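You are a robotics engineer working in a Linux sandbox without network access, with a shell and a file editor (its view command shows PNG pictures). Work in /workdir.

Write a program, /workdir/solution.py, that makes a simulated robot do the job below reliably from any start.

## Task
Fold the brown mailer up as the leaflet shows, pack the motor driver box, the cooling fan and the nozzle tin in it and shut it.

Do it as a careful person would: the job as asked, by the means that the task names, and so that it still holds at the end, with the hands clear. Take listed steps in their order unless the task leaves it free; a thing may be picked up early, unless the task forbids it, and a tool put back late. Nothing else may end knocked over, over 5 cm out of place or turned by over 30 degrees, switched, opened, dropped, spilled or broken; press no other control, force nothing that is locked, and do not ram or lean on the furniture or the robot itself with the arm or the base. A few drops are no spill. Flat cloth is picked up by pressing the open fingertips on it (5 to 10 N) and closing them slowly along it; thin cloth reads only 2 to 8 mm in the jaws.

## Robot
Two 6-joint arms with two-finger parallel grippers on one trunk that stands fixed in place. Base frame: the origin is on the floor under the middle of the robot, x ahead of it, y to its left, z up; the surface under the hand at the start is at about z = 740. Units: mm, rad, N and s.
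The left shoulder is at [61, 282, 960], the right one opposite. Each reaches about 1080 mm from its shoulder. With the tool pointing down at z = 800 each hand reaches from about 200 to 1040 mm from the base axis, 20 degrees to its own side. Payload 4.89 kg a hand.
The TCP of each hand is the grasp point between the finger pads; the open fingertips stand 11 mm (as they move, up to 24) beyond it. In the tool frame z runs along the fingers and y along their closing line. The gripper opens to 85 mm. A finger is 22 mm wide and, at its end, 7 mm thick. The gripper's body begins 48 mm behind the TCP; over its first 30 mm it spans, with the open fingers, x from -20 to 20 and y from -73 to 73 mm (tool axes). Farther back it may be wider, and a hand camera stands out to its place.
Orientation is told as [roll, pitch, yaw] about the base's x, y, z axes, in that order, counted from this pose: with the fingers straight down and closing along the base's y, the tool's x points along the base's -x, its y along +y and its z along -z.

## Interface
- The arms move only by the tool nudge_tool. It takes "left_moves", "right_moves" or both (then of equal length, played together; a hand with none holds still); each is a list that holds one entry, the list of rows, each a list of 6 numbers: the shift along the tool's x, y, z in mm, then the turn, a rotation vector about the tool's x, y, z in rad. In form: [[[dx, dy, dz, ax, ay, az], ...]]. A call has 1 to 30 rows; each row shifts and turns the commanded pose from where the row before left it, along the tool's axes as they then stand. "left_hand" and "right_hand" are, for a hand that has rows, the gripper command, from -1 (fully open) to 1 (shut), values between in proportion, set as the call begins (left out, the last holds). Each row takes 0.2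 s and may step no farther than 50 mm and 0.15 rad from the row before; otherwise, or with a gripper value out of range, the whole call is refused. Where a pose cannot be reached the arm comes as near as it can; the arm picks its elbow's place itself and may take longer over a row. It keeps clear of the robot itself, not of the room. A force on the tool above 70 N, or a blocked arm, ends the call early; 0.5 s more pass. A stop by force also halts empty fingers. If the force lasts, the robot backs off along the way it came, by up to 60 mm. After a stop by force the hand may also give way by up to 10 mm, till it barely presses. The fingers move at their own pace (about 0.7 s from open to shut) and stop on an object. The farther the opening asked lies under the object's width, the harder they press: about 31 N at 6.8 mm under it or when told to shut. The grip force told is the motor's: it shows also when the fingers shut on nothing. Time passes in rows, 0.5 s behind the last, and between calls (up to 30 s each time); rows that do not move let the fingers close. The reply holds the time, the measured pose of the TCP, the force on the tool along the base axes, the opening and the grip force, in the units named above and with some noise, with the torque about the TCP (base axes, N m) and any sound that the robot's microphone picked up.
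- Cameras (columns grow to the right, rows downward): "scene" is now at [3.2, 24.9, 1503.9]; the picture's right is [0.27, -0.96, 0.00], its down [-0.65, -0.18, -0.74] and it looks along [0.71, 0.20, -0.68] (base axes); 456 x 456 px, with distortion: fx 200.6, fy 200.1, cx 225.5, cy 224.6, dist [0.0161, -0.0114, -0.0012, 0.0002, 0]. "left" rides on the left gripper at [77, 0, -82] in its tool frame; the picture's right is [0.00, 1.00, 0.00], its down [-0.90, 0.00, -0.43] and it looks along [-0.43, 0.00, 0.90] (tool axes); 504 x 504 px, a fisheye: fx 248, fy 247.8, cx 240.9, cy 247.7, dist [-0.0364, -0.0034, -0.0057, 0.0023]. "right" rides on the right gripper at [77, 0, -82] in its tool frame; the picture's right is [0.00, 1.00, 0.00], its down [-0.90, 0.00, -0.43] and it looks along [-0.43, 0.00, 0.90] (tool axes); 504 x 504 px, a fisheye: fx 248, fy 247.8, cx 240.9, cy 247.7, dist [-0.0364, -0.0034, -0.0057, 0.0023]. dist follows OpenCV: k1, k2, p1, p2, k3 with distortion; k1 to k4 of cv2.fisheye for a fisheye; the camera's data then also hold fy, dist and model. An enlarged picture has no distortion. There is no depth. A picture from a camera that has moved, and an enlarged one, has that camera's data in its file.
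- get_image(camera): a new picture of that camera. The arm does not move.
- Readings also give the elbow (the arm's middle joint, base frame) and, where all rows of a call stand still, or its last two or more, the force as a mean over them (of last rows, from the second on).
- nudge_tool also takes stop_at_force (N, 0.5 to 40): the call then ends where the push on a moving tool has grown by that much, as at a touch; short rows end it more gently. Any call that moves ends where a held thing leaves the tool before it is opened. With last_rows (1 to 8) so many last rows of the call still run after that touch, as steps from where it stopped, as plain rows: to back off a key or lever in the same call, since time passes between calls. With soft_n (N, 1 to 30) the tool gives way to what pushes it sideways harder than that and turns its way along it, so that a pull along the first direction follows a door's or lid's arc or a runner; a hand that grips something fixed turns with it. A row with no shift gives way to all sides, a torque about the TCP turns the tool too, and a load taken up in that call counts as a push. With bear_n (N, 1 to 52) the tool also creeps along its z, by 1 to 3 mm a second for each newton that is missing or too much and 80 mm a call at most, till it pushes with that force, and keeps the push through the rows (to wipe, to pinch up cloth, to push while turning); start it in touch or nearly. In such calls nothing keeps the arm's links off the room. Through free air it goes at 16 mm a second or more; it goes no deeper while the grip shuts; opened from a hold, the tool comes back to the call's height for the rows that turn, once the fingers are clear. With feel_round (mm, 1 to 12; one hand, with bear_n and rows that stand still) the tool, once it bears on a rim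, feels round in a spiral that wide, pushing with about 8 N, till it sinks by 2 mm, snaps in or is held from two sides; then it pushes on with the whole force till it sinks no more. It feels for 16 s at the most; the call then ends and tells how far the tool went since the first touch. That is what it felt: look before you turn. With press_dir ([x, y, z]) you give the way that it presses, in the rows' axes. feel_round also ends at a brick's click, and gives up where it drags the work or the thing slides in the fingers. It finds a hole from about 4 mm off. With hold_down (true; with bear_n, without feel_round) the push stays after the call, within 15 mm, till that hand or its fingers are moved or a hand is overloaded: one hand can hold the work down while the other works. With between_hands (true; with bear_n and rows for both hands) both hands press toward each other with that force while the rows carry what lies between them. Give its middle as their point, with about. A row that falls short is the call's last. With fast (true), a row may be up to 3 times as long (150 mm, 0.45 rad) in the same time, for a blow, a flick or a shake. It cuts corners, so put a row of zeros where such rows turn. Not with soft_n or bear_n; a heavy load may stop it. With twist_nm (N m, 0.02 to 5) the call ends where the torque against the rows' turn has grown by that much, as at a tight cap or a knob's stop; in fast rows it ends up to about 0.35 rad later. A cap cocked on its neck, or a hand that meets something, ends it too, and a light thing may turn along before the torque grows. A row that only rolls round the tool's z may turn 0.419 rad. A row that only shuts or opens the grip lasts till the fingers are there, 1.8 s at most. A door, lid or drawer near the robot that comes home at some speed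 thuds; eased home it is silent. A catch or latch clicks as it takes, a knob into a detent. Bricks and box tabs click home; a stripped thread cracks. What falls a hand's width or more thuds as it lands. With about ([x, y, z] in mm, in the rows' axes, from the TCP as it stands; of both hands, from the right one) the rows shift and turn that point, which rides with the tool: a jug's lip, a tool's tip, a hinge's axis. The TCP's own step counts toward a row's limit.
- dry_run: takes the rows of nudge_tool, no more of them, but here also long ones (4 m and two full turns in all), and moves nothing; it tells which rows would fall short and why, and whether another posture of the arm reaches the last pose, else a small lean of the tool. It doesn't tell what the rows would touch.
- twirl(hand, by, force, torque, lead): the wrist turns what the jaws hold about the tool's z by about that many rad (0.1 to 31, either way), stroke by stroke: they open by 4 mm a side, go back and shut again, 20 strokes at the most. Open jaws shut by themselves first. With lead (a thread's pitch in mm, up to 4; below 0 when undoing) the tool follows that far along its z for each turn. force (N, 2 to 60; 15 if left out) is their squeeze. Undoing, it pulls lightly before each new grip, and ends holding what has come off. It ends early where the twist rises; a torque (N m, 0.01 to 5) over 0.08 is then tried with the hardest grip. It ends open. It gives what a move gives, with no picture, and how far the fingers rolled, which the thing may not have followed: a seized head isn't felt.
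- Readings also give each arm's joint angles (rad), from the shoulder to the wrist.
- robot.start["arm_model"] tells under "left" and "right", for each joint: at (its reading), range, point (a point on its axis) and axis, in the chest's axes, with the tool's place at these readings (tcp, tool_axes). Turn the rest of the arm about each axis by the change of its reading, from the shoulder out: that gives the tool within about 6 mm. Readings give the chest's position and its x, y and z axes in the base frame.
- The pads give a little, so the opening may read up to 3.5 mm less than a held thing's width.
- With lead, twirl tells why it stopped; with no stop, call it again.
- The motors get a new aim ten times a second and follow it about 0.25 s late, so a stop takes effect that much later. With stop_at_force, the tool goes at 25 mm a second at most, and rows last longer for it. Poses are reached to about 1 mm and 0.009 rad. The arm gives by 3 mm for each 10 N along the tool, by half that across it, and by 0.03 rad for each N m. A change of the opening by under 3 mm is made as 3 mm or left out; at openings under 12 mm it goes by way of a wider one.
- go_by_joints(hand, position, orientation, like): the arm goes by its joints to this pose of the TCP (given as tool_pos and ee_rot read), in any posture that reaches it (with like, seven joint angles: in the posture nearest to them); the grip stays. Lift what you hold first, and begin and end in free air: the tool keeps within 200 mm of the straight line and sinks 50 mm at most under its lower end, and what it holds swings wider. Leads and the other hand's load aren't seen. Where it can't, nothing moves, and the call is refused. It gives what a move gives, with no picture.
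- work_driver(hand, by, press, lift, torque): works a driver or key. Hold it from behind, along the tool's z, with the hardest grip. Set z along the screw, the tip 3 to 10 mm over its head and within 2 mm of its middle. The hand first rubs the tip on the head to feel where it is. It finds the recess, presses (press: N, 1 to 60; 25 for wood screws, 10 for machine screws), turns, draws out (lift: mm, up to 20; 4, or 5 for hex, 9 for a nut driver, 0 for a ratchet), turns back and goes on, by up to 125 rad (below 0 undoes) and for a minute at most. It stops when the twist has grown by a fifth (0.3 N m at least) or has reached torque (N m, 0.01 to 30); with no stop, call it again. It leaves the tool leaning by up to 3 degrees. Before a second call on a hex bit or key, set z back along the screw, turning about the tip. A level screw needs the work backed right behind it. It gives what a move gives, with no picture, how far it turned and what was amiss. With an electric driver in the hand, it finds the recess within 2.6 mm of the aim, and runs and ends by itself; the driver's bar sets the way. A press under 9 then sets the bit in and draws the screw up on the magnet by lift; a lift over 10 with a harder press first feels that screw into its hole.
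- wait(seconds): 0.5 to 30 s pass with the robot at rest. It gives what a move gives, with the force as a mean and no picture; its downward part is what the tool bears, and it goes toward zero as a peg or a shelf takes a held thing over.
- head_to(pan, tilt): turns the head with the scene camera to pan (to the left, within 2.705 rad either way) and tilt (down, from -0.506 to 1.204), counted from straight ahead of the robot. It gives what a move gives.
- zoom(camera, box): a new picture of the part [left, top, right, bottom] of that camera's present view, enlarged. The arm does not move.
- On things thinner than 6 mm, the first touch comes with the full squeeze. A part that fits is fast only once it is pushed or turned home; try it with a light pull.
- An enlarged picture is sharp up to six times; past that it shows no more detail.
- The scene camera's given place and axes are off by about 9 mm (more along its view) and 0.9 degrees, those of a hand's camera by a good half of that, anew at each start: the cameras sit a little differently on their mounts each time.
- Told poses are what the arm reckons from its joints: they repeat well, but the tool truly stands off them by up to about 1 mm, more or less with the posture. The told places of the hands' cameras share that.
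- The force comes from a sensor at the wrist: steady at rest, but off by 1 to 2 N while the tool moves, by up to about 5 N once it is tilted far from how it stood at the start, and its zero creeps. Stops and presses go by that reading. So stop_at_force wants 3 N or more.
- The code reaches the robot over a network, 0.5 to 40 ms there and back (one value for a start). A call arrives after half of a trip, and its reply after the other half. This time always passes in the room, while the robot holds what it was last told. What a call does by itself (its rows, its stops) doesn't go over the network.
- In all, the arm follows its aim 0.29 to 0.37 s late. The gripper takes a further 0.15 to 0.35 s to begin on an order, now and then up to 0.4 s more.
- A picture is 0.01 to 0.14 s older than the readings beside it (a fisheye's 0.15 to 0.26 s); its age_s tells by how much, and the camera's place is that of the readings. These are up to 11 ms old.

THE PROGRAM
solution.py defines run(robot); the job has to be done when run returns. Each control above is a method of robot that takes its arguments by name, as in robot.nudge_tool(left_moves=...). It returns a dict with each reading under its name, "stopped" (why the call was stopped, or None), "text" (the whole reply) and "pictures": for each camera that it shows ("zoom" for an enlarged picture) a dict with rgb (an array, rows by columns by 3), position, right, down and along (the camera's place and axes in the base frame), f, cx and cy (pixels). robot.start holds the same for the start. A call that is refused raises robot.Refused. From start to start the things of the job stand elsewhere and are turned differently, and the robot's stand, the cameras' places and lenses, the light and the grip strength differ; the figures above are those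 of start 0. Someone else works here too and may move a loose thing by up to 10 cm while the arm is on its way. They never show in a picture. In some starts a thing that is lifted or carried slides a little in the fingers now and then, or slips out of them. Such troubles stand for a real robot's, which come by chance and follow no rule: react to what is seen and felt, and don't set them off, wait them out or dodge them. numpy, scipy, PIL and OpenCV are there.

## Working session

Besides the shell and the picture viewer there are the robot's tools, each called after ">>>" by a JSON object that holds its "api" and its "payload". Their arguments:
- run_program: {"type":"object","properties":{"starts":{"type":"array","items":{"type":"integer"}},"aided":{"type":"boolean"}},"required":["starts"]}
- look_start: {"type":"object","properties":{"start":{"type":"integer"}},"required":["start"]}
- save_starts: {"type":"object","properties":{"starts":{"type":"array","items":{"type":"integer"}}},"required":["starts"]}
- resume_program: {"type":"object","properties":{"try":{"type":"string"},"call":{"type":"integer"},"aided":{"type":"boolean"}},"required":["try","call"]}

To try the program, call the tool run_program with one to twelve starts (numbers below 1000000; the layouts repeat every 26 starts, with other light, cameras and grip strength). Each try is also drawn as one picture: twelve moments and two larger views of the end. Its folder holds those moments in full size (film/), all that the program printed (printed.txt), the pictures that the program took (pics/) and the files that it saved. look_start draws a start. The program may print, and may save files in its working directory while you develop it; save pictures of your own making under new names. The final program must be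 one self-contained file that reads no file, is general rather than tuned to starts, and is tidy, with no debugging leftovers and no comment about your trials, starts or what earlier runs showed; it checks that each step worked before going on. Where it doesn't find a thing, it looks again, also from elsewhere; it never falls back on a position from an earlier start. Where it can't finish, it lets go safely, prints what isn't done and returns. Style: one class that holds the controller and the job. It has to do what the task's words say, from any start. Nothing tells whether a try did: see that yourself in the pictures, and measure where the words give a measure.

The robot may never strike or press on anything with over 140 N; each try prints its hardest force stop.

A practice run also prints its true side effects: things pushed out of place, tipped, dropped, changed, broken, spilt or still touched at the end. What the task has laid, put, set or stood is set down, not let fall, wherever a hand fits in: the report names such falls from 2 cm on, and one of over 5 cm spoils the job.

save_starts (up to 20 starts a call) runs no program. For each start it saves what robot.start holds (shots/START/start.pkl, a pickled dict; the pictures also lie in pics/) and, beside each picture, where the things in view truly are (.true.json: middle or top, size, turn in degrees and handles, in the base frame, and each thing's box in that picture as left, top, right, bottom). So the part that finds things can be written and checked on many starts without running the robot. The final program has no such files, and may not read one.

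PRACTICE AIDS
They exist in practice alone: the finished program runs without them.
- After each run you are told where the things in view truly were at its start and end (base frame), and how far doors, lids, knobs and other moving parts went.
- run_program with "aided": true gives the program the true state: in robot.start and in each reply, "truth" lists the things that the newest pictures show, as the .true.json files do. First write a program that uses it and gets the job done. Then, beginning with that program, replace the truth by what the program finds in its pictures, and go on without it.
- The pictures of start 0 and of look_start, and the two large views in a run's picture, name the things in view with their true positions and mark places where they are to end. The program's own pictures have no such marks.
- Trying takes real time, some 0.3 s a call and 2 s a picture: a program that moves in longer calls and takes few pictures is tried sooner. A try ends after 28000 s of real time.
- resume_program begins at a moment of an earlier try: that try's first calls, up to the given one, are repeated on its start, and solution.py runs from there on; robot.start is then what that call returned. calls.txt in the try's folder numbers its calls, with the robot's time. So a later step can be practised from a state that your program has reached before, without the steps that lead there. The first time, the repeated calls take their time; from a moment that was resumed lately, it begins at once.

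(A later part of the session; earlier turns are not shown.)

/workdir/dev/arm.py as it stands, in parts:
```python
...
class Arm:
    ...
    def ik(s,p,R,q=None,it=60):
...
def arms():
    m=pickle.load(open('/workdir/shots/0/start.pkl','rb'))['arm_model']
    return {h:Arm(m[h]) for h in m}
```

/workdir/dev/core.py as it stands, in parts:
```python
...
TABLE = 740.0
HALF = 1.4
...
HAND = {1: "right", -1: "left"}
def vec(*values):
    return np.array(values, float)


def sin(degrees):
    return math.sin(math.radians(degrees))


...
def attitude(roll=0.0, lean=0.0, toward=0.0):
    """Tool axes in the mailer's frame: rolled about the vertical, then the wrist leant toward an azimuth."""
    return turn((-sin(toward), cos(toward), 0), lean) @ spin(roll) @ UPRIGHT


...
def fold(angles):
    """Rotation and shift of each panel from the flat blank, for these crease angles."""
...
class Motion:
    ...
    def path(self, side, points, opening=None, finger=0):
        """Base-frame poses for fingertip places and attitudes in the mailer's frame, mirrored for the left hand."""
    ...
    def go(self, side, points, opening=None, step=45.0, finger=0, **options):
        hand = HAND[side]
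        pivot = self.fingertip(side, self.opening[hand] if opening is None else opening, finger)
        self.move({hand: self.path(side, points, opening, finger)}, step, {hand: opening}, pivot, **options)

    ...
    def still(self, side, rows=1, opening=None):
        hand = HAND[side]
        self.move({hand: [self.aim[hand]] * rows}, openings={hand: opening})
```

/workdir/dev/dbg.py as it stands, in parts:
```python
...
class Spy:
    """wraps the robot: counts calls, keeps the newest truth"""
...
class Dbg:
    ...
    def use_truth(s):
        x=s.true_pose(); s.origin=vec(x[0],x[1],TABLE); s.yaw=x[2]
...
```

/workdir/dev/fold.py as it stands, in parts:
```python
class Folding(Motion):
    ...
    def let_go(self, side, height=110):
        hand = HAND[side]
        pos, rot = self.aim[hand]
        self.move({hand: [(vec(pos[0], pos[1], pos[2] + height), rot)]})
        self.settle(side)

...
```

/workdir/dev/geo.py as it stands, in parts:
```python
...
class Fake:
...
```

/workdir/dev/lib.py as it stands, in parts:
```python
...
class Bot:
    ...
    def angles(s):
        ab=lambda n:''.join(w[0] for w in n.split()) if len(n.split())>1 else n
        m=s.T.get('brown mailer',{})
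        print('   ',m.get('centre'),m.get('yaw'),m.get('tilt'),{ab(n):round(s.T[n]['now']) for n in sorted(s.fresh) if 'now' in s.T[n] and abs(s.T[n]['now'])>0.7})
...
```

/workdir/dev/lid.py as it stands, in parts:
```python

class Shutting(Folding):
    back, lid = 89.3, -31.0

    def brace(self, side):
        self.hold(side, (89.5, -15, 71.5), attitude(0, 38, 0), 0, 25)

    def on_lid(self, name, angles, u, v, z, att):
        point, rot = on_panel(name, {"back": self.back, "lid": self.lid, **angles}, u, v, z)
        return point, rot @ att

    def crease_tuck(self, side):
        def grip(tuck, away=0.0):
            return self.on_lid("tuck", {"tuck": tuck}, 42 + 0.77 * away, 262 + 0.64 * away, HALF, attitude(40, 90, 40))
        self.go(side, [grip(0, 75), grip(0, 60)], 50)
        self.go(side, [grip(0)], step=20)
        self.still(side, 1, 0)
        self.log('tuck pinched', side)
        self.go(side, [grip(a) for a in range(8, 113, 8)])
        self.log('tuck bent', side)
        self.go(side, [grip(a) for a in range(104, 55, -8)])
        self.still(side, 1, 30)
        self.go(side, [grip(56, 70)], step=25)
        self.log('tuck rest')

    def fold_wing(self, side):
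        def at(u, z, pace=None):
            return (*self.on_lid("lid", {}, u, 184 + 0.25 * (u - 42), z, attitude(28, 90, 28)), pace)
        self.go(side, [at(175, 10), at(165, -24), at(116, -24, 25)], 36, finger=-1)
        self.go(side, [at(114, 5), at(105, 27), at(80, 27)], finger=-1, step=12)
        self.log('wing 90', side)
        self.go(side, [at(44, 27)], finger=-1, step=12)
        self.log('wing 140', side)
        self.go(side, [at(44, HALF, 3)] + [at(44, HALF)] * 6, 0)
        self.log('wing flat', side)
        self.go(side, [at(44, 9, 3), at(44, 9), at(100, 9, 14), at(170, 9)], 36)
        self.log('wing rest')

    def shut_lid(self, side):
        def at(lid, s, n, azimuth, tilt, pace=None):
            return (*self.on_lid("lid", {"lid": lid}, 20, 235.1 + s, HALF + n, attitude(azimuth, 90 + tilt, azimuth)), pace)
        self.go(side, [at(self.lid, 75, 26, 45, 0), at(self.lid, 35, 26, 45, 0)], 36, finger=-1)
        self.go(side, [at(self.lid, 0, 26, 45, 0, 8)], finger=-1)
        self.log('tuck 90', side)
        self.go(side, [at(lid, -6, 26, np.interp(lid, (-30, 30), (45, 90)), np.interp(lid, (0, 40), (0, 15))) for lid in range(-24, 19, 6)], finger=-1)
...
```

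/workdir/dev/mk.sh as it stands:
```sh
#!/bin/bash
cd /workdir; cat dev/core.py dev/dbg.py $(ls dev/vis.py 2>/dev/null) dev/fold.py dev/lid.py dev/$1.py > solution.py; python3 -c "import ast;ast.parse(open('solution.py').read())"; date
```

```bash
cd /workdir && cat dev/geo.py dev/arm.py dev/cam.py dev/ikcheck.py; ls runs/034_start4 runs/034_start4/pics shots/4; cat shots/4/*scene*.true.json | head -c 3000
```

```text
"""offline checks: hand point cloud vs panels, Fake robot with IK"""
import sys; sys.path.insert(0,'/workdir/dev')
exec(open('/workdir/dev/core.py').read())
from arm import arms
from functools import lru_cache
np.set_printoptions(precision=1,suppress=True,linewidth=200)
def box(x,y,z,h=3.):
    g=[np.linspace(a,b,max(2,int(abs(b-a)/h)+2)) for a,b in (x,y,z)]
    P=np.stack(np.meshgrid(*g,indexing='ij'),-1); m=np.zeros(P.shape[:3],bool)
    m[[0,-1]]=1; m[:,[0,-1]]=1; m[:,:,[0,-1]]=1; return P[m]
def link(a,b,r,hx):
    a,b=vec(*a),vec(*b); L=np.linalg.norm(b-a); d=(b-a)/L; P=box((-hx,hx),(-r,r),(-r*.7,L+r*.7),4)
    return np.c_[P[:,0],a+np.outer(P[:,2],d)+np.outer(P[:,1],(d[1],-d[0]))]
def cyl(r,z0,z1): return np.array([(r*cos(a),r*sin(a),z) for a in range(0,360,10) for z in np.arange(z0,z1,6)])
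@lru_cache(None)
def cloud(w):
    """tool frame, origin TCP"""
    t=tip_reach(w); h=w/2; q=0.8*(1-w/85); P={}
    pad=box((-11,11),(h,h+6.5),(t-37.5,t),2); ex=np.abs(pad[:,0])-6; ez=pad[:,2]-(t-5); k=(ex>0)&(ez>0)&(np.hypot(ex,ez)>5.3); pad=pad[~k]
    kn=(30.6+31.5*np.cos(q)+6.1*np.sin(q),-138.4+54.9+31.5*np.sin(q)-6.1*np.cos(q))
    half={'pad':pad,'backing':box((-7.5,7.5),(h+6.5,h+13),(t-42,t-7)),'follower':link((h+8,t-44),(h+25,t-51),5,13.5),
          'knuckle':np.r_[link((h+25,t-51),kn,6,10),link((30.6,-83.5),kn,7,10)],'link':link((13.2,-77.5),(h+7.5,t-44.5),5,19.5)}
    for n,p in half.items(): P[n]=np.r_[p,p*(1,-1,1)]
    P['body']=np.r_[box((-19.5,19.5),(-37,37),(-90,-62),4),cyl(37.5,-170,-85),cyl(42,-290,-170)]
    P['box']=box((-55,-30),(-20,20),(-132,-92),5); P['camera']=np.r_[box((63,102),(-20,20),(-121,-80),5),box((30,70),(-8,8),(-125,-105),5)]
    return P
def polydist(Q,O):
    O=np.array(O,float); d=np.full(len(Q),1e9); ins=np.zeros(len(Q),bool)
    for a,b in zip(O,np.roll(O,-1,0)):
        e=b-a; L=e@e
        if L<1e-9: continue
        t=np.clip((Q-a)@e/L,0,1); d=np.minimum(d,np.linalg.norm(Q-a-np.outer(t,e),axis=1))
        if e[1]: ins^=((a[1]>Q[:,1])!=(b[1]>Q[:,1]))&(Q[:,0]<a[0]+(Q[:,1]-a[1])*e[0]/e[1])
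    return np.where(ins,0,d)
def hand_pts(side,point,att,w,finger=0):
    m=Motion.__new__(Motion); m.origin=vec(0,0,0); m.yaw=0
    p,R=m.path(side,[(point,att)],w,finger)[0][:2]
    return {n:p+P@R.T for n,P in cloud(w).items()}
ab=lambda n:''.join(w[0] for w in n.split('_')) if '_' in n else n
def clear(side,point,att,w,angles,finger=0,lim=8,other=None,skip=('base',)):
    H=hand_pts(side,point,att,w,finger); F=fold(angles); out=[]
    for n,(R,t) in F.items():
        if n in skip: continue
        res=[]
        for k,P in H.items():
            Q=(P-t)@R; dz=np.abs(Q[:,2]-HALF)-HALF; m=dz<lim
            if m.any():
                d=np.hypot(polydist(Q[m,:2],PANELS[n][3]),np.maximum(dz[m],0)).min()
                if d<lim: res.append(f'{k}{d:.0f}')
        if res: out.append(f'{ab(n)}:'+','.join(res))
    res=[f'{k}{P[:,2].min():.0f}' for k,P in H.items() if P[:,2].min()<lim]
    if res: out.append('TABLE:'+','.join(res))
    if other is not None:
        from scipy.spatial import cKDTree
        T=cKDTree(np.concatenate(list(hand_pts(*other).values())))
        d,k=min((T.query(P)[0].min(),k) for k,P in H.items()); out.append(f'other:{k}{d:.0f}')
    return ' '.join(out)
class Fake:
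    class Refused(Exception): pass
    def __init__(s,verbose=True):
        import pickle
        s.A=arms(); s.start=pickle.load(open('/workdir/shots/0/start.pkl','rb')); s.r={k:v for k,v in s.start.items() if k!='pictures'}; s.r['stopped']=None; s.r['text']=''
        s.q={h:np.array(s.start[h+'_joint angles']) for h in s.A}; s.n=0; s.verbose=verbose
        s.P={h:(np.array(s.start[h+'_tool_pos']),Rotation.from_euler('xyz',s.start[h+'_ee_rot']).as_matrix()@DOWN) for h in s.A}
    def nudge_tool(s,**a):
        s.n+=1
        for h in s.A:
            if h+'_moves' not in a: continue
            rows=a[h+'_moves'][0]; p,R=s.P[h]; jump=0; bad=0; low=1e9; w2=9
            for r in rows:
                assert np.linalg.norm(r[:3])<=50 and np.linalg.norm(r[3:])<=0.15
                p=p+R@vec(*r[:3]); R=R@Rotation.from_rotvec(r[3:]).as_matrix()
                q,ok=s.A[h].ik(p,R,s.q[h]); jump=max(jump,np.abs(q-s.q[h]).max()); bad+=not ok; s.q[h]=q
                J=s.A[h].fk(q)[2][3:]; low=min([low]+[z-TABLE for x,y,z in J if x>540]); w2=min(w2,abs(np.sin(q[5])))
            s.P[h]=(p,R)
            if h+'_hand' in a: s.r[h+'_gripper_width']=(1-a[h+'_hand'])*42.5
            s.r[h+'_tool_pos']=list(p); s.r[h+'_ee_rot']=list(Rotation.from_matrix(R@DOWN).as_euler('xyz'))
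            if bad or jump>0.3 or low<95 or w2<0.3 or abs(q[6])>2.9: print(f'  !! call {s.n} {h} bad{bad} jump{jump:.2f} low{low:.0f} sinw2 {w2:.2f} q',np.degrees(q).round())
        s.r['time_s']+=len(rows)*0.2+0.5
        return dict(s.r)
    def __getattr__(s,k): return lambda **a: dict(s.r)
import numpy as np
from scipy.spatial.transform import Rotation as Rot
import pickle
def rod(a,t):
    K=np.array([[0,-a[2],a[1]],[a[2],0,-a[0]],[-a[1],a[0],0]]); return np.eye(3)+np.sin(t)*K+(1-np.cos(t))*K@K
class Arm:
    def __init__(s,m,chest=(0,0,960)):
        s.at=np.array(m['at']); s.rng=np.array(m['range']); s.pt=np.array(m['point'])+chest; s.ax=np.array(m['axis'])
        s.tcp=np.array(m['tcp'])+chest; s.R=np.array(m['tool_axes']).T; s.J=[0,1,3,4,5,6]
    def fk(s,q):
        R=np.eye(3); t=np.zeros(3); pts=[];axs=[]
        for j in s.J:
            pts.append(R@s.pt[j]+t); axs.append(R@s.ax[j])
            Q=rod(s.ax[j]/np.linalg.norm(s.ax[j]),q[j]-s.at[j]); t=t+R@(s.pt[j]-Q@s.pt[j]); R=R@Q
        return R@s.tcp+t,R@s.R,np.array(pts),np.array(axs)
    def ik(s,p,R,q=None,it=60):
        q=(s.at if q is None else q).copy()
        for i in range(it):
            a,A,pts,axs=s.fk(q)
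            e=np.r_[p-a,200*Rot.from_matrix(R@A.T).as_rotvec()]
            if np.linalg.norm(e)<0.3: return q,True
            J=np.vstack([np.cross(axs,a-pts).T,200*axs.T])
            d=np.linalg.solve(J.T@J+100*np.eye(6),J.T@e); d*=min(1,0.25/np.abs(d).max())
            q[s.J]+=d; q=np.clip(q,s.rng[:,0],s.rng[:,1])
        return q,False
def arms():
    m=pickle.load(open('/workdir/shots/0/start.pkl','rb'))['arm_model']
    return {h:Arm(m[h]) for h in m}
import numpy as np, cv2, json
def load(p):
    c=json.load(open(p+'.json')); c['rgb']=cv2.imread(p+'.png')[:,:,::-1].copy(); return c
def project(c,P):
    M=np.array([c['right'],c['down'],c['along']],float)
    q=(P-np.array(c['position']))@M.T
    x,y,z=q[...,0],q[...,1],q[...,2]
    fy=c.get('fy',c['f'])
    if c.get('model')=='fisheye':
        r=np.hypot(x,y)+1e-9; t=np.arctan2(r,z); k=c['dist']
        td=t*(1+k[0]*t**2+k[1]*t**4+k[2]*t**6+k[3]*t**8)
        a,b=x/r*td,y/r*td
    else:
        a,b=x/z,y/z
        if 'dist' in c:
            k1,k2,p1,p2,k3=c['dist']; r2=a*a+b*b; f=1+k1*r2+k2*r2**2+k3*r2**3
            a,b=a*f+2*p1*a*b+p2*(r2+2*a*a), b*f+p1*(r2+2*b*b)+2*p2*a*b
    return np.stack([c['f']*a+c['cx'],fy*b+c['cy']],-1)
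def rect(c,o,yaw,ur,vr,z,res):
    u=np.arange(ur[0],ur[1],res); v=np.arange(vr[1],vr[0],-res)
    U,Vv=np.meshgrid(u,v); a=np.radians(yaw)
    P=np.stack([o[0]+U*np.cos(a)-Vv*np.sin(a),o[1]+U*np.sin(a)+Vv*np.cos(a),U*0+z],-1)
    m=project(c,P).astype(np.float32)
    return cv2.remap(c['rgb'],m[...,0],m[...,1],cv2.INTER_CUBIC)
import sys
exec(open('/workdir/dev/geo.py').read()); exec(open('/workdir/dev/fold.py').read())
class J(Folding):
    def log(s,tag,*a): s.tags.append(f'{tag}#{s.robot.n}')
    def snap(s): pass
    def locate(s): s.angles={}
j=J(Fake()); j.tags=[]; j.origin=vec(float(sys.argv[1]),float(sys.argv[2]),TABLE); j.yaw=float(sys.argv[3])
j.move({'left':j.path(-1,[((0,0,100),attitude())]),'right':[(vec(600,-350,1000),DOWN)]})
j.build()
print(j.reading['time_s'], ' '.join(j.tags) if len(sys.argv)>4 else '')
runs/034_start4:
calls.txt
film
film.png
pics
printed.txt
solution.py

runs/034_start4/pics:
139_scene.json
139_scene.png
140_zoom.json
140_zoom.png

shots/4:
pics
start.pklcat: 'shots/4/*scene*.true.json': No such file or directory
```

View /workdir/start0/pics/000_scene.png

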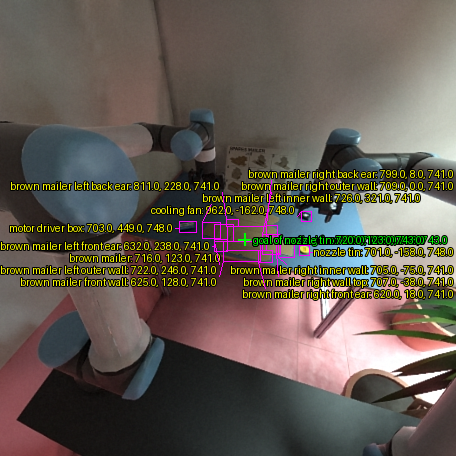

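```bash
cd /workdir && sed -i 's/attitude(28, 90, 28)), pace)/attitude(AZ, 90, AZ)), pace)/' dev/lid.py && sed -i 's/^class Shutting/AZ = 14\nclass Shutting/' dev/lid.py && python3 /tmp/t.py; ls shots/4/pics; cat runs/034_start4/calls.txt | tail -20
```

```text
pressing 5; held 6;   !! call 8 left bad2 jump0.40 low117 sinw2 0.41 q [  -6.   79.    0.   17.   37.   24. -119.]
wing 90 9; wing 140 10; wing flat 11; wing rest 12;   !! call 15 left bad0 jump0.31 low194 sinw2 0.46 q [ -4.  36.   0.  85. 113.  53. -15.]
pressing 18; held 19; tuck pinched 22; tuck bent 23; tuck rest 26;   !! call 27 right bad0 jump0.29 low147 sinw2 0.23 q [ -6.  57.   0.  72. 103.  13. -84.]
  !! call 28 right bad0 jump0.07 low152 sinw2 0.21 q [ -3.  52.   0.  82. 121.  12. -71.]
wing 90 28;   !! call 29 right bad0 jump0.07 low159 sinw2 0.21 q [ -0.  55.   0.  81. 137.  12. -57.]
wing 140 29;   !! call 30 right bad0 jump0.01 low155 sinw2 0.21 q [ -1.  56.   0.  80. 136.  12. -58.]
wing flat 30;   !! call 31 right bad0 jump0.24 low156 sinw2 0.21 q [-11.  48.   0.  79.  87.  16. -98.]
wing rest 31;   !! call 32 right bad0 jump0.32 low206 sinw2 0.31 q [-5. 41.  0. 58. 85. 52. -2.]
tuck 90 34; lid 18 35; lid 42 36; lid 54 37; lid 66 38; tuck free 40; lid 89 41; pressed 42; released 43; 73.3
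lw:pad6,backing5 lo:pad1 lt:pad1 li:pad5
54 [ 20.  -37.9 109.2] lid:pad7 tuck:pad0 other:box90
62 [ 20.  -42.3  95.5] lid:pad7 tuck:pad0 other:link95
66 [ 20.  -43.8  88.5] lid:pad7 tuck:pad0 other:pad96
66 [ 20.  -22.7 112.9] lid:pad4 other:box86
66 [ 20.  -22.7 112.9] lid:pad4 other:box77
66 [ 20.  -22.7 112.9] lid:pad4 other:box78
78 [ 20.  -29.7  95.3] lid:pad4 other:box75
89 [ 20.  -32.9  78.3] lid:pad4 other:box75
000_left.json
000_left.png
000_left.true.json
000_right.json
000_right.png
000_right.true.json
000_scene.json
000_scene.png
000_scene.true.json
89 204.0 s nudge_tool
90 208.0 s nudge_tool
91 209.2 s nudge_tool
92 211.0 s nudge_tool
93 212.2 s nudge_tool
94 214.1 s nudge_tool
95 215.8 s nudge_tool
96 218.4 s nudge_tool
97 220.5 s nudge_tool
98 222.7 s nudge_tool
99 225.0 s nudge_tool
100 226.5 s nudge_tool
101 229.1 s nudge_tool
102 231.4 s nudge_tool
103 233.4 s nudge_tool
104 234.6 s nudge_tool
105 236.9 s nudge_tool
106 239.0 s nudge_tool
107 239.0 s get_image
108 239.1 s zoom
```

View /workdir/runs/034_start4/pics/140_zoom.png

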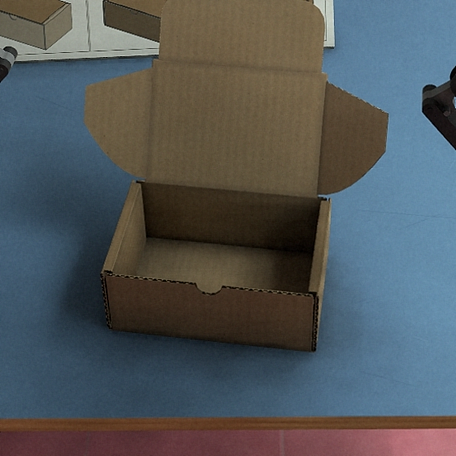

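```bash
cd /workdir && cat > /tmp/t2.py <<'EOF'
exec(open('/workdir/dev/geo.py').read()); exec(open('/workdir/dev/fold.py').read()); exec(open('/workdir/dev/lid.py').read())
A=arms()
class J(Shutting): pass
j=J(Fake())
def chk(side,pts,w,finger):
    h=HAND[side]; q=A[h].at.copy(); el=999; w2=9; bad=0
    p0,R0=j.path(side,[((220,60,200),attitude())],w,finger)[0][:2]
    q,ok=A[h].ik(p0,R0,q,200); pos,rot=p0,R0
    for P,R,*_ in j.path(side,pts,w,finger):
        tw=Rotation.from_matrix(rot.T@R).as_rotvec()
        for t in np.linspace(0.1,1,10):
            q,ok=A[h].ik(pos+(P-pos)*t,rot@Rotation.from_rotvec(tw*t).as_matrix(),q); bad+=not ok
            el=min(el,np.degrees(q[3])); w2=min(w2,abs(np.sin(q[5])))
        pos,rot=P,R
    return f'el{el:3.0f} w{w2:.2f}'+('!' if bad else ' ')
for x0,y0,yaw in ((708,23,-98),(708,23,-90),(708,60,-90)):
  j.origin=vec(x0,y0,TABLE); j.yaw=yaw
  for lid in (-31,0,20):
    j.lid=lid
    for side in (1,-1):
        out=[]
        for az in (0,10,20,28,36,45):
            at=lambda u,z:j.on_lid("lid", {}, u, 184 + 0.25 * (u - 42), z, attitude(az, 90, az))
            out.append(f'{az}:'+chk(side,[at(165,-24),at(116,-24),at(105,27),at(44,27)],36,-1))
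        print((x0,y0,yaw),lid,side,' | '.join(out))
EOF
python3 /tmp/t2.py
```

```text
(708, 23, -98) -31 1 0:el 58 w0.00  | 10:el 71 w0.15  | 20:el 66 w0.29  | 28:el 61 w0.41  | 36:el 55 w0.53  | 45:el 47 w0.64 
(708, 23, -98) -31 -1 0:el  2 w0.18! | 10:el  2 w0.30! | 20:el  2 w0.43! | 28:el  2 w0.54! | 36:el  2 w0.64! | 45:el  2 w0.73!
(708, 23, -98) 0 1 0:el 61 w0.00  | 10:el 84 w0.17  | 20:el 83 w0.34  | 28:el 83 w0.47  | 36:el 82 w0.59  | 45:el 81 w0.71 
(708, 23, -98) 0 -1 0:el 25 w0.19! | 10:el 46 w0.25  | 20:el 55 w0.38  | 28:el 58 w0.49  | 36:el 59 w0.60  | 45:el 59 w0.71 
(708, 23, -98) 20 1 0:el 69 w0.00  | 10:el 86 w0.16  | 20:el 85 w0.33  | 28:el 84 w0.47  | 36:el 83 w0.59  | 45:el 82 w0.73 
(708, 23, -98) 20 -1 0:el 41 w0.19! | 10:el 62 w0.21  | 20:el 72 w0.33  | 28:el 72 w0.44  | 36:el 71 w0.55  | 45:el 70 w0.67 
(708, 23, -90) -31 1 0:el 36 w0.00  | 10:el 47 w0.17  | 20:el 44 w0.33  | 28:el 38 w0.45  | 36:el 30 w0.56  | 45:el 17 w0.67 
(708, 23, -90) -31 -1 0:el 36 w0.06  | 10:el 44 w0.21  | 20:el 42 w0.36  | 28:el 37 w0.48  | 36:el 30 w0.59  | 45:el 18 w0.69 
(708, 23, -90) 0 1 0:el 50 w0.00! | 10:el 71 w0.17  | 20:el 75 w0.34  | 28:el 75 w0.47  | 36:el 74 w0.59  | 45:el 72 w0.71 
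(708, 23, -90) 0 -1 0:el 50 w0.07! | 10:el 68 w0.18  | 20:el 73 w0.34  | 28:el 74 w0.47  | 36:el 74 w0.59  | 45:el 73 w0.71 
(708, 23, -90) 20 1 0:el 61 w0.00! | 10:el 79 w0.16  | 20:el 78 w0.32  | 28:el 77 w0.44  | 36:el 76 w0.56  | 45:el 75 w0.69 
(708, 23, -90) 20 -1 0:el 61 w0.07! | 10:el 81 w0.16  | 20:el 80 w0.32  | 28:el 79 w0.44  | 36:el 79 w0.56  | 45:el 78 w0.68 
(708, 60, -90) -31 1 0:el 35 w0.00  | 10:el 50 w0.15  | 20:el 45 w0.31  | 28:el 39 w0.43  | 36:el 30 w0.55  | 45:el 15 w0.66 
(708, 60, -90) -31 -1 0:el 34 w0.11  | 10:el 42 w0.24  | 20:el 39 w0.39  | 28:el 35 w0.50  | 36:el 28 w0.61  | 45:el 17 w0.71 
(708, 60, -90) 0 1 0:el 50 w0.00! | 10:el 73 w0.17  | 20:el 74 w0.34  | 28:el 73 w0.47  | 36:el 72 w0.59  | 45:el 70 w0.71 
(708, 60, -90) 0 -1 0:el 50 w0.12! | 10:el 65 w0.21  | 20:el 71 w0.35  | 28:el 73 w0.47  | 36:el 73 w0.59  | 45:el 73 w0.71 
(708, 60, -90) 20 1 0:el 62 w0.00! | 10:el 76 w0.16  | 20:el 75 w0.32  | 28:el 75 w0.45  | 36:el 74 w0.58  | 45:el 73 w0.70 
(708, 60, -90) 20 -1 0:el 60 w0.12! | 10:el 78 w0.17  | 20:el 81 w0.32  | 28:el 81 w0.44  | 36:el 80 w0.55  | 45:el 79 w0.67 
```

```bash
cd /workdir && python3 - <<'EOF'
s=open('dev/lid.py').read()
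s=s.replace("AZ = 14\n","AZ = 26\n")
old=s[s.index("    def crease_tuck"):s.index("    def fold_wing")]
new='''    def crease_tuck(self, side):
        def grip(lid, tuck, away=0.0):
            return self.on_lid("tuck", {"lid": lid, "tuck": tuck}, 42 + 0.77 * away, 262 + 0.64 * away, HALF, attitude(40, 90, 40))
        self.go(side, [grip(self.lid, 0, 75), grip(self.lid, 0, 60)], 50)
        self.go(side, [grip(self.lid, 0)], step=20)
        self.still(side, 1, 0)
        self.log('tuck pinched', side)
        self.go(side, [grip(a, 0) for a in np.linspace(self.lid, 40, 10)[1:]])
        self.log('lid bent', side)
        self.go(side, [grip(40 - a * 0.36, a) for a in range(8, 113, 8)])
        self.log('tuck bent', side)
        self.go(side, [grip(0, a) for a in range(104, 55, -8)])
        self.still(side, 1, 30)
        self.go(side, [grip(0, 56, 70)], step=25)
        self.log('tuck rest')

'''
s=s.replace(old,new)
open('dev/lid.py','w').write(s)
EOF
cat > dev/e11.py <<'EOF'
class Job(Shutting,Dbg):
    def relid(s):
        s.locate(); s.lid=s.angles['lid']; s.back=s.angles['back']
def seq(j):
        j.relid(); j.brace(-1); j.go(1,[((200,120,250),attitude(0,30,30))]); j.crease_tuck(1); j.snap(half=170)
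        j.relid(); j.go(1,[((210,40,220),attitude(0,60,10))]); j.fold_wing(1); j.snap(half=170)
        j.let_go(-1,60); j.go(-1,[((220,60,200),attitude(0,50,10))]); j.go(1,[((150,-15,130),attitude(0,38,0))]); j.relid(); j.brace(1)
        j.fold_wing(-1); j.snap(half=170); j.relid()
def run(robot):
    j=Job(Spy(robot)); j.use_truth(); j.opening={'left':0,'right':0}
    try:
        seq(j)
    except Setback as e:
        print('SETBACK',str(e)[:200]); j.log('end'); j.snap()
EOF
cat > /tmp/t.py <<'EOF'
import sys
exec(open('/workdir/dev/geo.py').read()); exec(open('/workdir/dev/fold.py').read()); exec(open('/workdir/dev/lid.py').read())
class Dbg:
    def log(s,tag,*a): print(tag,s.robot.n,end='; ')
    def snap(s,**k): pass
    def locate(s): s.angles={'lid':-31 if s.robot.n<10 else 0,'back':89.3}
exec(open(f'/workdir/dev/{sys.argv[1]}.py').read())
j=Job(Fake()); j.origin=vec(708,23,TABLE); j.yaw=-98
j.go(-1,[((220,0,150),attitude())],0); j.go(1,[((220,0,150),attitude())],0)
seq(j)
print(j.reading['time_s'])
EOF
python3 /tmp/t.py e11; dev/mk.sh e11
```

```text
pressing 5; held 6; tuck pinched 10; lid bent 11;   !! call 12 right bad0 jump0.10 low13 sinw2 0.81 q [  9.  69.   0.  89. 263.  57. -97.]
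tuck bent 12;   !! call 13 right bad0 jump0.17 low36 sinw2 0.81 q [  9.  42.   0. 106. 211.  54. -78.]
tuck rest 15; wing 90 18; wing 140 19; wing flat 20; wing rest 21; pressing 27; held 28; wing 90 30; wing 140 31; wing flat 32; wing rest 33; 60.699999999999996
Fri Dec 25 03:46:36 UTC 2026
```

```bash
cd /workdir && python3 - <<'EOF'
s=open('dev/lid.py').read()
old=s[s.index("        self.go(side, [grip(a, 0) for a in np.linspace"):s.index("        self.still(side, 1, 30)")]
new='''        self.go(side, [grip(self.lid, a) for a in range(8, 113, 8)])
        self.log('tuck bent', side)
        self.go(side, [grip(self.lid + (38 - self.lid) * t, 112 - 66 * t) for t in np.linspace(0.1, 1, 10)])
        self.log('lid bent', side)
        self.go(side, [grip(38 - 38 * t, 46 + 10 * t) for t in np.linspace(0.2, 1, 5)])
'''
s=s.replace(old,new)
open('dev/lid.py','w').write(s)
EOF
python3 /tmp/t.py e11; dev/mk.sh e11
```

```text
pressing 5; held 6; tuck pinched 10; tuck bent 11; lid bent 12; tuck rest 15; wing 90 18; wing 140 19; wing flat 20; wing rest 21; pressing 27; held 28; wing 90 30; wing 140 31; wing flat 32; wing rest 33; 60.5
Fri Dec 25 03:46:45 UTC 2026
```

>>> {"api": "resume_program", "payload": {"try": "034_start4", "call": 106, "aided": true}}

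```text
start 4: the program crashed; ended at 239 s after 0 calls; force stops 0; side effects: none; picture: runs/035_start4/film.png
truly, at the start (base frame, mm): brown mailer middle [706.0, 23.0, 741.0], turned -100.0 degrees; motor driver box middle [717.0, 391.0, 748.0], turned 156.0 degrees; brown mailer inside top [710.0, 23.0, 743.0], turned -100.0 degrees; cooling fan middle [757.0, -275.0, 748.0], turned 152.0 degrees; nozzle tin middle [921.0, -249.0, 748.0], turned 77.0 degrees; brown mailer left front ear middle [637.0, 147.0, 741.0], turned to -0.0 degrees (shut 90.0, open 0.0); brown mailer right inner wall middle [671.0, -172.0, 741.0], turned to 0.0 degrees (shut 90.0, open 0.0); brown mailer front wall middle [617.0, 39.0, 741.0], turned to 0.0 degrees (shut 90.0, open 0.0); brown mailer right wall top middle [677.0, -135.0, 741.0], turned to 0.0 degrees (shut 90.0, open 0.0); brown mailer left outer wall middle [728.0, 144.0, 741.0], turned to -0.0 degrees (shut 90.0, open 0.0); brown mailer left wall top middle [734.0, 182.0, 741.0], turned to 0.0 degrees (shut 90.0, open 0.0); brown mailer left inner wall middle [741.0, 218.0, 741.0], turned to 0.0 degrees (shut 90.0, open 0.0); brown mailer right outer wall middle [684.0, -98.0, 741.0], turned to -0.0 degrees (shut 90.0, open 0.0); brown mailer right front ear middle [598.0, -69.0, 741.0], turned to -0.0 degrees (shut 90.0, open 0.0); brown mailer right back ear middle [774.0, -101.0, 741.0], turned to 0.0 degrees (shut 90.0, open 0.0); brown mailer left back ear middle [814.0, 116.0, 741.0], turned to 0.0 degrees (shut 90.0, open 0.0)
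truly, at the end (base frame, mm): brown mailer middle [708.0, 23.0, 741.0], turned -98.0 degrees; motor driver box middle [717.0, 389.0, 748.0], turned 156.0 degrees; brown mailer inside top [712.0, 22.0, 743.0], turned -98.0 degrees; cooling fan middle [757.0, -275.0, 748.0], turned 152.0 degrees; nozzle tin middle [925.0, -246.0, 748.0], turned 75.0 degrees; brown mailer right lid wing middle [772.0, -88.0, 862.0], turned to 21.1 degrees (shut 90.0, open 0.0); brown mailer left lid wing middle [809.0, 112.0, 857.0], turned to -0.0 degrees (shut 90.0, open 0.0); brown mailer right wall top middle [696.0, -61.0, 810.0], turned to 93.2 degrees (shut 90.0, open 0.0); brown mailer left wall top middle [721.0, 107.0, 810.0], turned to 93.2 degrees (shut 90.0, open 0.0); brown mailer right outer wall middle [696.0, -65.0, 776.0], turned to 89.6 degrees (shut 90.0, open 0.0); brown mailer right inner wall middle [697.0, -58.0, 776.0], turned to 86.2 degrees (shut 90.0, open 0.0); brown mailer left outer wall middle [721.0, 111.0, 776.0], turned to 89.6 degrees (shut 90.0, open 0.0); brown mailer left inner wall middle [720.0, 103.0, 776.0], turned to 86.2 degrees (shut 90.0, open 0.0); brown mailer left front ear middle [689.0, 112.0, 775.0], turned to 89.5 degrees (shut 90.0, open 0.0); brown mailer left back ear middle [752.0, 103.0, 775.0], turned to 89.5 degrees (shut 90.0, open 0.0); brown mailer lid middle [794.0, 10.0, 857.0], turned to -31.3 degrees (shut 90.0, open 0.0)
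truly, parts that move: brown mailer left front ear turns from 90 (shut) to 0 (open) degrees: -0 at the start, -0 to 90.1 on the way, 89.5 at the end; brown mailer right inner wall turns from 90 (shut) to 0 (open) degrees: 0 at the start, 0 to 86.2 on the way, 86.2 at the end; brown mailer front wall turns from 90 (shut) to 0 (open) degrees: 0 at the start, 0 to 89.1 on the way, 89.1 at the end; brown mailer right wall top turns from 90 (shut) to 0 (open) degrees: 0 at the start, 0 to 94.5 on the way, 93.2 at the end; brown mailer left outer wall turns from 90 (shut) to 0 (open) degrees: -0 at the start, -0 to 90.5 on the way, 89.6 at the end; brown mailer left wall top turns from 90 (shut) to 0 (open) degrees: 0 at the start, 0 to 94.1 on the way, 93.2 at the end; brown mailer left inner wall turns from 90 (shut) to 0 (open) degrees: 0 at the start, 0 to 136.1 on the way, 86.2 at the end; brown mailer right outer wall turns from 90 (shut) to 0 (open) degrees: -0 at the start, -0 to 90.3 on the way, 89.6 at the end
Traceback (most recent call last):
  File "solution.py", line 528, in run
    seq(j)
    ~~~^^^
  File "solution.py", line 521, in seq
    j.relid(); j.brace(-1); j.go(1,[((200,120,250),attitude(0,30,30))]); j.crease_tuck(1); j.snap(half=170)
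    ~~~~~~~^^
  File "solution.py", line 519, in relid
    s.locate(); s.lid=s.angles['lid']; s.back=s.angles['back']
                      ~~~~~~~~^^^^^^^
KeyError: 'lid'
```

```bash
cd /workdir && sed -i "s/s.locate(); s.lid=s.angles\['lid'\]; s.back=s.angles\['back'\]/s.locate(); s.lid=s.angles.get('lid',s.lid)/" dev/e11.py && sed -i "s/j=Job(Spy(robot)); j.use_truth();/j=Job(Spy(robot)); j.robot.get_image(camera='scene'); j.use_truth();/" dev/e11.py && dev/mk.sh e11
```

```text
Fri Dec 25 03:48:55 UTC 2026
```

>>> {"api": "resume_program", "payload": {"try": "034_start4", "call": 106, "aided": true}}

```text
start 4: the program ran to its end; ended at 307 s after 36 calls; force stops 0; side effects: mailer right dust is still touched; picture: runs/036_start4/film.png
truly, at the start (base frame, mm): brown mailer middle [706.0, 23.0, 741.0], turned -100.0 degrees; motor driver box middle [717.0, 391.0, 748.0], turned 156.0 degrees; brown mailer inside top [710.0, 23.0, 743.0], turned -100.0 degrees; cooling fan middle [757.0, -275.0, 748.0], turned 152.0 degrees; nozzle tin middle [921.0, -249.0, 748.0], turned 77.0 degrees; brown mailer left front ear middle [637.0, 147.0, 741.0], turned to -0.0 degrees (shut 90.0, open 0.0); brown mailer right inner wall middle [671.0, -172.0, 741.0], turned to 0.0 degrees (shut 90.0, open 0.0); brown mailer front wall middle [617.0, 39.0, 741.0], turned to 0.0 degrees (shut 90.0, open 0.0); brown mailer right wall top middle [677.0, -135.0, 741.0], turned to 0.0 degrees (shut 90.0, open 0.0); brown mailer left outer wall middle [728.0, 144.0, 741.0], turned to -0.0 degrees (shut 90.0, open 0.0); brown mailer left wall top middle [734.0, 182.0, 741.0], turned to 0.0 degrees (shut 90.0, open 0.0); brown mailer left inner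 wall middle [741.0, 218.0, 741.0], turned to 0.0 degrees (shut 90.0, open 0.0); brown mailer right outer wall middle [684.0, -98.0, 741.0], turned to -0.0 degrees (shut 90.0, open 0.0); brown mailer right front ear middle [598.0, -69.0, 741.0], turned to -0.0 degrees (shut 90.0, open 0.0); brown mailer right back ear middle [774.0, -101.0, 741.0], turned to 0.0 degrees (shut 90.0, open 0.0); brown mailer left back ear middle [814.0, 116.0, 741.0], turned to 0.0 degrees (shut 90.0, open 0.0)
truly, at the end (base frame, mm): brown mailer middle [651.0, 69.0, 741.0], turned -121.0 degrees; motor driver box middle [717.0, 389.0, 748.0], turned 156.0 degrees; brown mailer inside top [655.0, 66.0, 743.0], turned -121.0 degrees; cooling fan middle [757.0, -275.0, 748.0], turned 152.0 degrees; nozzle tin middle [925.0, -246.0, 748.0], turned 75.0 degrees; brown mailer right back ear middle [634.0, -20.0, 774.0], turned to 89.5 degrees (shut 90.0, open 0.0); brown mailer right outer wall middle [606.0, -7.0, 776.0], turned to 89.6 degrees (shut 90.0, open 0.0); brown mailer right inner wall middle [609.0, -1.0, 776.0], turned to 87.1 degrees (shut 90.0, open 0.0); brown mailer left lid wing middle [743.0, 133.0, 864.0], turned to 8.9 degrees (shut 90.0, open 0.0); brown mailer right wall top middle [607.0, -4.0, 810.0], turned to 92.3 degrees (shut 90.0, open 0.0); brown mailer right front ear middle [580.0, 12.0, 775.0], turned to 89.5 degrees (shut 90.0, open 0.0); brown mailer right lid wing middle [634.0, -40.0, 864.0], turned to 18.6 degrees (shut 90.0, open 0.0); brown mailer back wall middle [699.0, 40.0, 776.0], turned to 90.7 degrees (shut 90.0, open 0.0); brown mailer left wall top middle [695.0, 142.0, 810.0], turned to 93.7 degrees (shut 90.0, open 0.0); brown mailer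 lid middle [694.0, 43.0, 865.0], turned to 5.7 degrees (shut 90.0, open 0.0); brown mailer left outer wall middle [697.0, 144.0, 776.0], turned to 89.6 degrees (shut 90.0, open 0.0)
truly, parts that move: brown mailer left front ear turns from 90 (shut) to 0 (open) degrees: -0 at the start, -0 to 89.5 on the way, 89.5 at the end; brown mailer right inner wall turns from 90 (shut) to 0 (open) degrees: 0 at the start, 0 to 87.1 on the way, 87.1 at the end; brown mailer front wall turns from 90 (shut) to 0 (open) degrees: 0 at the start, 0 to 89.5 on the way, 89.5 at the end; brown mailer right wall top turns from 90 (shut) to 0 (open) degrees: 0 at the start, 0 to 94.6 on the way, 92.3 at the end; brown mailer left outer wall turns from 90 (shut) to 0 (open) degrees: -0 at the start, -0 to 89.7 on the way, 89.6 at the end; brown mailer left wall top turns from 90 (shut) to 0 (open) degrees: 0 at the start, 0 to 94.9 on the way, 93.7 at the end; brown mailer left inner wall turns from 90 (shut) to 0 (open) degrees: 0 at the start, 0 to 87.4 on the way, 85.7 at the end; brown mailer right outer wall turns from 90 (shut) to 0 (open) degrees: -0 at the start, -0 to 90.4 on the way, 89.6 at the end
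pressing #4 t244 tip[ 90.1 -15.1  48.9] F[1.1 3.2 0.1] w0/34 off[4.8 0.5 0.7] back=89 front=89 li=87 lo=90 lt=93 lid=-31 rfe=90 ri=86 ro=90 rt=93 rw=21
held #5 t245 tip[ 90.  -15.1  29.8] F[1.2 3.2 0.5] w0/35 off[4.8 0.5 0.7] 
tuck pinched #9 t253 tip[ 40.4 129.  184.9] F[ 2.1 -1.   0.9] w3/37 off[4.9 0.3 0.2] rbe=90
tuck bent #10 t256 tip[ 42.6  89.1 172.5] F[3.1 1.1 9.2] w3/37 off[ 4.9  8.5 -0.1] back=91 lid=-28 tuck=108
lid bent #11 t259 tip[ 41.9 -35.3 162.6] F[4.9 0.2 5.4] w3/37 off[ 5.  -0.5 -0.1] lid=35 rw=17 tuck=48
tuck rest #14 t263 off[ 5.1  1.4 -0.2] tuck=54
wing 90 #19 t274 tip[ 80.7  50.2 138.3] F[ 4.3 -0.7  1.4] w36/0 off[  1.3 -15.4  -7.7] lfe=90 lid=8 rw=22
wing 140 #20 t276 tip[ 44.2  50.1 129.2] F[ 2.3 -0.6  0.6] w36/0 off[  1.4 -26.9 -12.9] 
wing flat #21 t278 tip[ 44.7  57.6 128.5] F[ 2.6 -0.9  0.5] w0/34 off[  1.6 -27.1 -13. ] lid=5
wing rest #22 t282 off[  1.7 -28.7 -14. ] 
pressing #29 t293 tip[ 89.7 -14.5  41.4] F[1.1 1.  1.1] w0/34 off[-25.9 -32.  -21.7] 
held #30 t294 tip[ 89.9 -14.6  25.4] F[ 1.6  0.8 -0.1] w0/35 off[-25.9 -32.  -21.7] 
wing 90 #32 t301 tip[ 81.4  44.  139.2] F[9.7 4.6 5.9] w36/1 off[-15.9 -44.1 -17.3] lw=10 lid=24
wing 140 #33 t302 tip[ 59.   44.4 139.9] F[39.9  8.8 24.8] w36/2 off[-12.  -34.5 -23.3] tilt2 lt=95 lw=19 lid=34 rw=17
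wing flat #34 t304 tip[ 55.2  54.3 137.6] F[28.7 11.2 17.1] w0/34 off[-12.9 -20.3 -31.1] tilt1 back=90 lw=23 lid=31
wing rest #35 t307 off[-34.3 -44.7  -9.1] lw=9 lid=6 rw=18
```

```bash
cd /workdir && sed -i 's/self.hold(side, (89.5, -15, 71.5), attitude(0, 38, 0), 0, 25)/self.hold(side, (84, -10, 76), attitude(0, 70, 0), 0, 32)/' dev/lid.py && sed -i 's/((150,-15,130),attitude(0,38,0))/((150,-15,130),attitude(0,60,0))/' dev/e11.py && python3 /tmp/t.py e11; dev/mk.sh e11
```

```text
pressing 5; held 6; tuck pinched 10; tuck bent 11; lid bent 12; tuck rest 15; wing 90 18; wing 140 19; wing flat 20; wing rest 21; pressing 27; held 28; wing 90 30; wing 140 31; wing flat 32; wing rest 33; 61.3
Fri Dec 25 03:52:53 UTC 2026
```

>>> {"api": "resume_program", "payload": {"try": "034_start4", "call": 106, "aided": true}}

```text
start 4: the program ran to its end; ended at 306 s after 36 calls; force stops 0; side effects: mailer right side is still touched; mailer right roll is still touched; picture: runs/037_start4/film.png
truly, at the start (base frame, mm): brown mailer middle [706.0, 23.0, 741.0], turned -100.0 degrees; motor driver box middle [717.0, 391.0, 748.0], turned 156.0 degrees; brown mailer inside top [710.0, 23.0, 743.0], turned -100.0 degrees; cooling fan middle [757.0, -275.0, 748.0], turned 152.0 degrees; nozzle tin middle [921.0, -249.0, 748.0], turned 77.0 degrees; brown mailer left front ear middle [637.0, 147.0, 741.0], turned to -0.0 degrees (shut 90.0, open 0.0); brown mailer right inner wall middle [671.0, -172.0, 741.0], turned to 0.0 degrees (shut 90.0, open 0.0); brown mailer front wall middle [617.0, 39.0, 741.0], turned to 0.0 degrees (shut 90.0, open 0.0); brown mailer right wall top middle [677.0, -135.0, 741.0], turned to 0.0 degrees (shut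 90.0, open 0.0); brown mailer left outer wall middle [728.0, 144.0, 741.0], turned to -0.0 degrees (shut 90.0, open 0.0); brown mailer left wall top middle [734.0, 182.0, 741.0], turned to 0.0 degrees (shut 90.0, open 0.0); brown mailer left inner wall middle [741.0, 218.0, 741.0], turned to 0.0 degrees (shut 90.0, open 0.0); brown mailer right outer wall middle [684.0, -98.0, 741.0], turned to -0.0 degrees (shut 90.0, open 0.0); brown mailer right front ear middle [598.0, -69.0, 741.0], turned to -0.0 degrees (shut 90.0, open 0.0); brown mailer right back ear middle [774.0, -101.0, 741.0], turned to 0.0 degrees (shut 90.0, open 0.0); brown mailer left back ear middle [814.0, 116.0, 741.0], turned to 0.0 degrees (shut 90.0, open 0.0)
truly, at the end (base frame, mm): brown mailer middle [715.0, 17.0, 741.0], turned -110.0 degrees; motor driver box middle [717.0, 389.0, 748.0], turned 156.0 degrees; brown mailer inside top [718.0, 15.0, 743.0], turned -110.0 degrees; cooling fan middle [757.0, -275.0, 748.0], turned 152.0 degrees; nozzle tin middle [925.0, -246.0, 748.0], turned 75.0 degrees; brown mailer right wall top middle [685.0, -62.0, 810.0], turned to 93.9 degrees (shut 90.0, open 0.0); brown mailer right outer wall middle [684.0, -66.0, 776.0], turned to 90.3 degrees (shut 90.0, open 0.0); brown mailer right inner wall middle [686.0, -59.0, 776.0], turned to 85.5 degrees (shut 90.0, open 0.0); brown mailer right front ear middle [655.0, -52.0, 775.0], turned to 90.0 degrees (shut 90.0, open 0.0); brown mailer right back ear middle [714.0, -73.0, 774.0], turned to 90.0 degrees (shut 90.0, open 0.0); brown mailer right lid wing middle [719.0, -94.0, 864.0], turned to -2.7 degrees (shut 90.0, open 0.0); brown mailer left lid wing middle [788.0, 99.0, 863.0], turned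 to 1.4 degrees (shut 90.0, open 0.0); brown mailer lid middle [753.0, 3.0, 864.0], turned to 13.8 degrees (shut 90.0, open 0.0); brown mailer front wall middle [661.0, 37.0, 776.0], turned to 89.5 degrees (shut 90.0, open 0.0); brown mailer back wall middle [767.0, -2.0, 776.0], turned to 91.0 degrees (shut 90.0, open 0.0); brown mailer left wall top middle [744.0, 97.0, 810.0], turned to 92.4 degrees (shut 90.0, open 0.0)
truly, parts that move: brown mailer left front ear turns from 90 (shut) to 0 (open) degrees: -0 at the start, -0 to 90.3 on the way, 89.5 at the end; brown mailer right inner wall turns from 90 (shut) to 0 (open) degrees: 0 at the start, 0 to 86.4 on the way, 85.5 at the end; brown mailer front wall turns from 90 (shut) to 0 (open) degrees: 0 at the start, 0 to 89.5 on the way, 89.5 at the end; brown mailer right wall top turns from 90 (shut) to 0 (open) degrees: 0 at the start, 0 to 95.1 on the way, 93.9 at the end; brown mailer left outer wall turns from 90 (shut) to 0 (open) degrees: -0 at the start, -0 to 90.4 on the way, 89.6 at the end; brown mailer left wall top turns from 90 (shut) to 0 (open) degrees: 0 at the start, 0 to 93.2 on the way, 92.4 at the end; brown mailer left inner wall turns from 90 (shut) to 0 (open) degrees: 0 at the start, 0 to 86.8 on the way, 86.8 at the end; brown mailer right outer wall turns from 90 (shut) to 0 (open) degrees: -0 at the start, -0 to 90.3 on the way, 90.3 at the end
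pressing #4 t244 tip[84.5 -9.6 73.8] F[ 1.7 -4.8 31.3] w0/35 off[-0.   0.3 -0. ] tilt1 back=89 front=89 li=86 lo=90 lt=93 lid=-31 rbe=90 ri=86 ro=90 rt=93 rw=21
held #5 t246 tip[84.9 -9.6 73.9] F[ 1.9  5.2 30.1] w0/35 off[-0.1  0.5  0. ] tilt1 
tuck pinched #9 t254 tip[ 40.4 129.4 183.8] F[ 1.1 -1.6  0.3] w3/38 off[0.  0.6 0.1] tilt1 
tuck bent #10 t257 tip[ 43.5  89.  170.5] F[ 5.  -1.4  4.4] w3/38 off[-0.   0.8 -0.1] lid=-29 tuck=110
lid bent #11 t260 tip[ 42.9 -34.7 161.2] F[4.9 0.  3.2] w3/37 off[ 0.3 -0.2 -0.7] back=91 lid=36 rfe=90 rw=15 tuck=46
tuck rest #14 t264 off[-0.   0.3 -0.4] back=90 tuck=54
wing 90 #19 t275 tip[ 81.1  49.4 138.3] F[4.9 0.  1.7] w36/0 off[ 0.2 -0.1 -0.2] tilt2 lfe=90 lid=20 rw=38
wing 140 #20 t276 tip[ 45.4  50.3 129.4] F[6.4 4.  3.2] w36/0 off[ 0.6 -6.2 -3.5] tilt2 lid=25 rt=95 rw=33
wing flat #21 t278 tip[ 43.9  56.8 129. ] F[ 2.7 -0.4  0.3] w0/34 off[ 0.5 -6.1 -3.4] tilt1 back=91 lid=13 rw=26
wing rest #22 t281 off[ 0.8 -6.5 -3.7] lid=5 rw=22
pressing #29 t292 tip[ 85.2 -11.4  75. ] F[ 3.3 -1.7 30. ] w0/34 off[0. 0. 0.] tilt1 
held #30 t293 tip[ 85.1 -11.4  74.9] F[ 3.3 -0.6 31.4] w0/35 off[0. 0. 0.] tilt1 
wing 90 #32 t299 tip[ 79.9  43.8 139.4] F[3.6 5.6 0.9] w36/0 off[-0.3 -0.1  0.2] tilt1 lw=6 lid=32 rw=9
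wing 140 #33 t300 tip[ 49.2  43.2 132.6] F[14.6  0.6  8.5] w37/4 off[ 2.9  4.3 -2.7] lid=44 rw=-6
wing flat #34 t303 tip[ 45.6  51.2 133.7] F[ 6.4 -2.9 12.3] w0/35 off[  5.4  16.7 -10.2] lw=8
wing rest #35 t306 off[ 3.6 13.8 -8.2] lid=14 rw=-3 tuck=53
```

```bash
cd /workdir && python3 - <<'EOF'
s=open('dev/lid.py').read()
old=s[s.index("    def fold_wing"):s.index("        self.log('wing 90', side)")]
new='''    def fold_wing(self, side):
        def grip(wing, away=0.0):
            return self.on_lid("right_wing", {"right_wing": wing}, 110 + 0.57 * away, 188 + 0.82 * away, HALF, attitude(55, 90, 55))

        def at(u, z, pace=None):
            return (*self.on_lid("lid", {}, u, 184 + 0.25 * (u - 42), z, attitude(AZ, 90, AZ)), pace)
        wing = self.angles.get(f"{HAND[side]}_wing", 0)
        self.go(side, [grip(wing, 75), grip(wing, 60)], 56)
        self.go(side, [grip(wing)], step=20)
        self.still(side, 1, 0)
        self.log('wing pinched', side)
        self.go(side, [grip(a) for a in np.linspace(wing, 112, 14)[1:]])
        self.log('wing bent', side)
        self.go(side, [grip(a) for a in range(104, 55, -8)])
        self.still(side, 1, 36)
        self.go(side, [grip(56, 65)], step=25)
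        self.log('wing free')
        self.go(side, [at(155, 45), at(135, 27), at(105, 27, 15), at(80, 27, 8)], finger=-1)
'''
s=s.replace(old,new)
open('dev/lid.py','w').write(s)
EOF
python3 /tmp/t.py e11; dev/mk.sh e11
```

```text
pressing 5; held 6; tuck pinched 10; tuck bent 11; lid bent 12; tuck rest 15; wing pinched 19; wing bent 20; wing free 23; wing 90 24; wing 140 25; wing flat 26; wing rest 27; pressing 33; held 34; wing pinched 37; wing bent 38; wing free 41; wing 90 42; wing 140 43; wing flat 44; wing rest 45; 85.50000000000001
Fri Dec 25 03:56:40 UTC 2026
```

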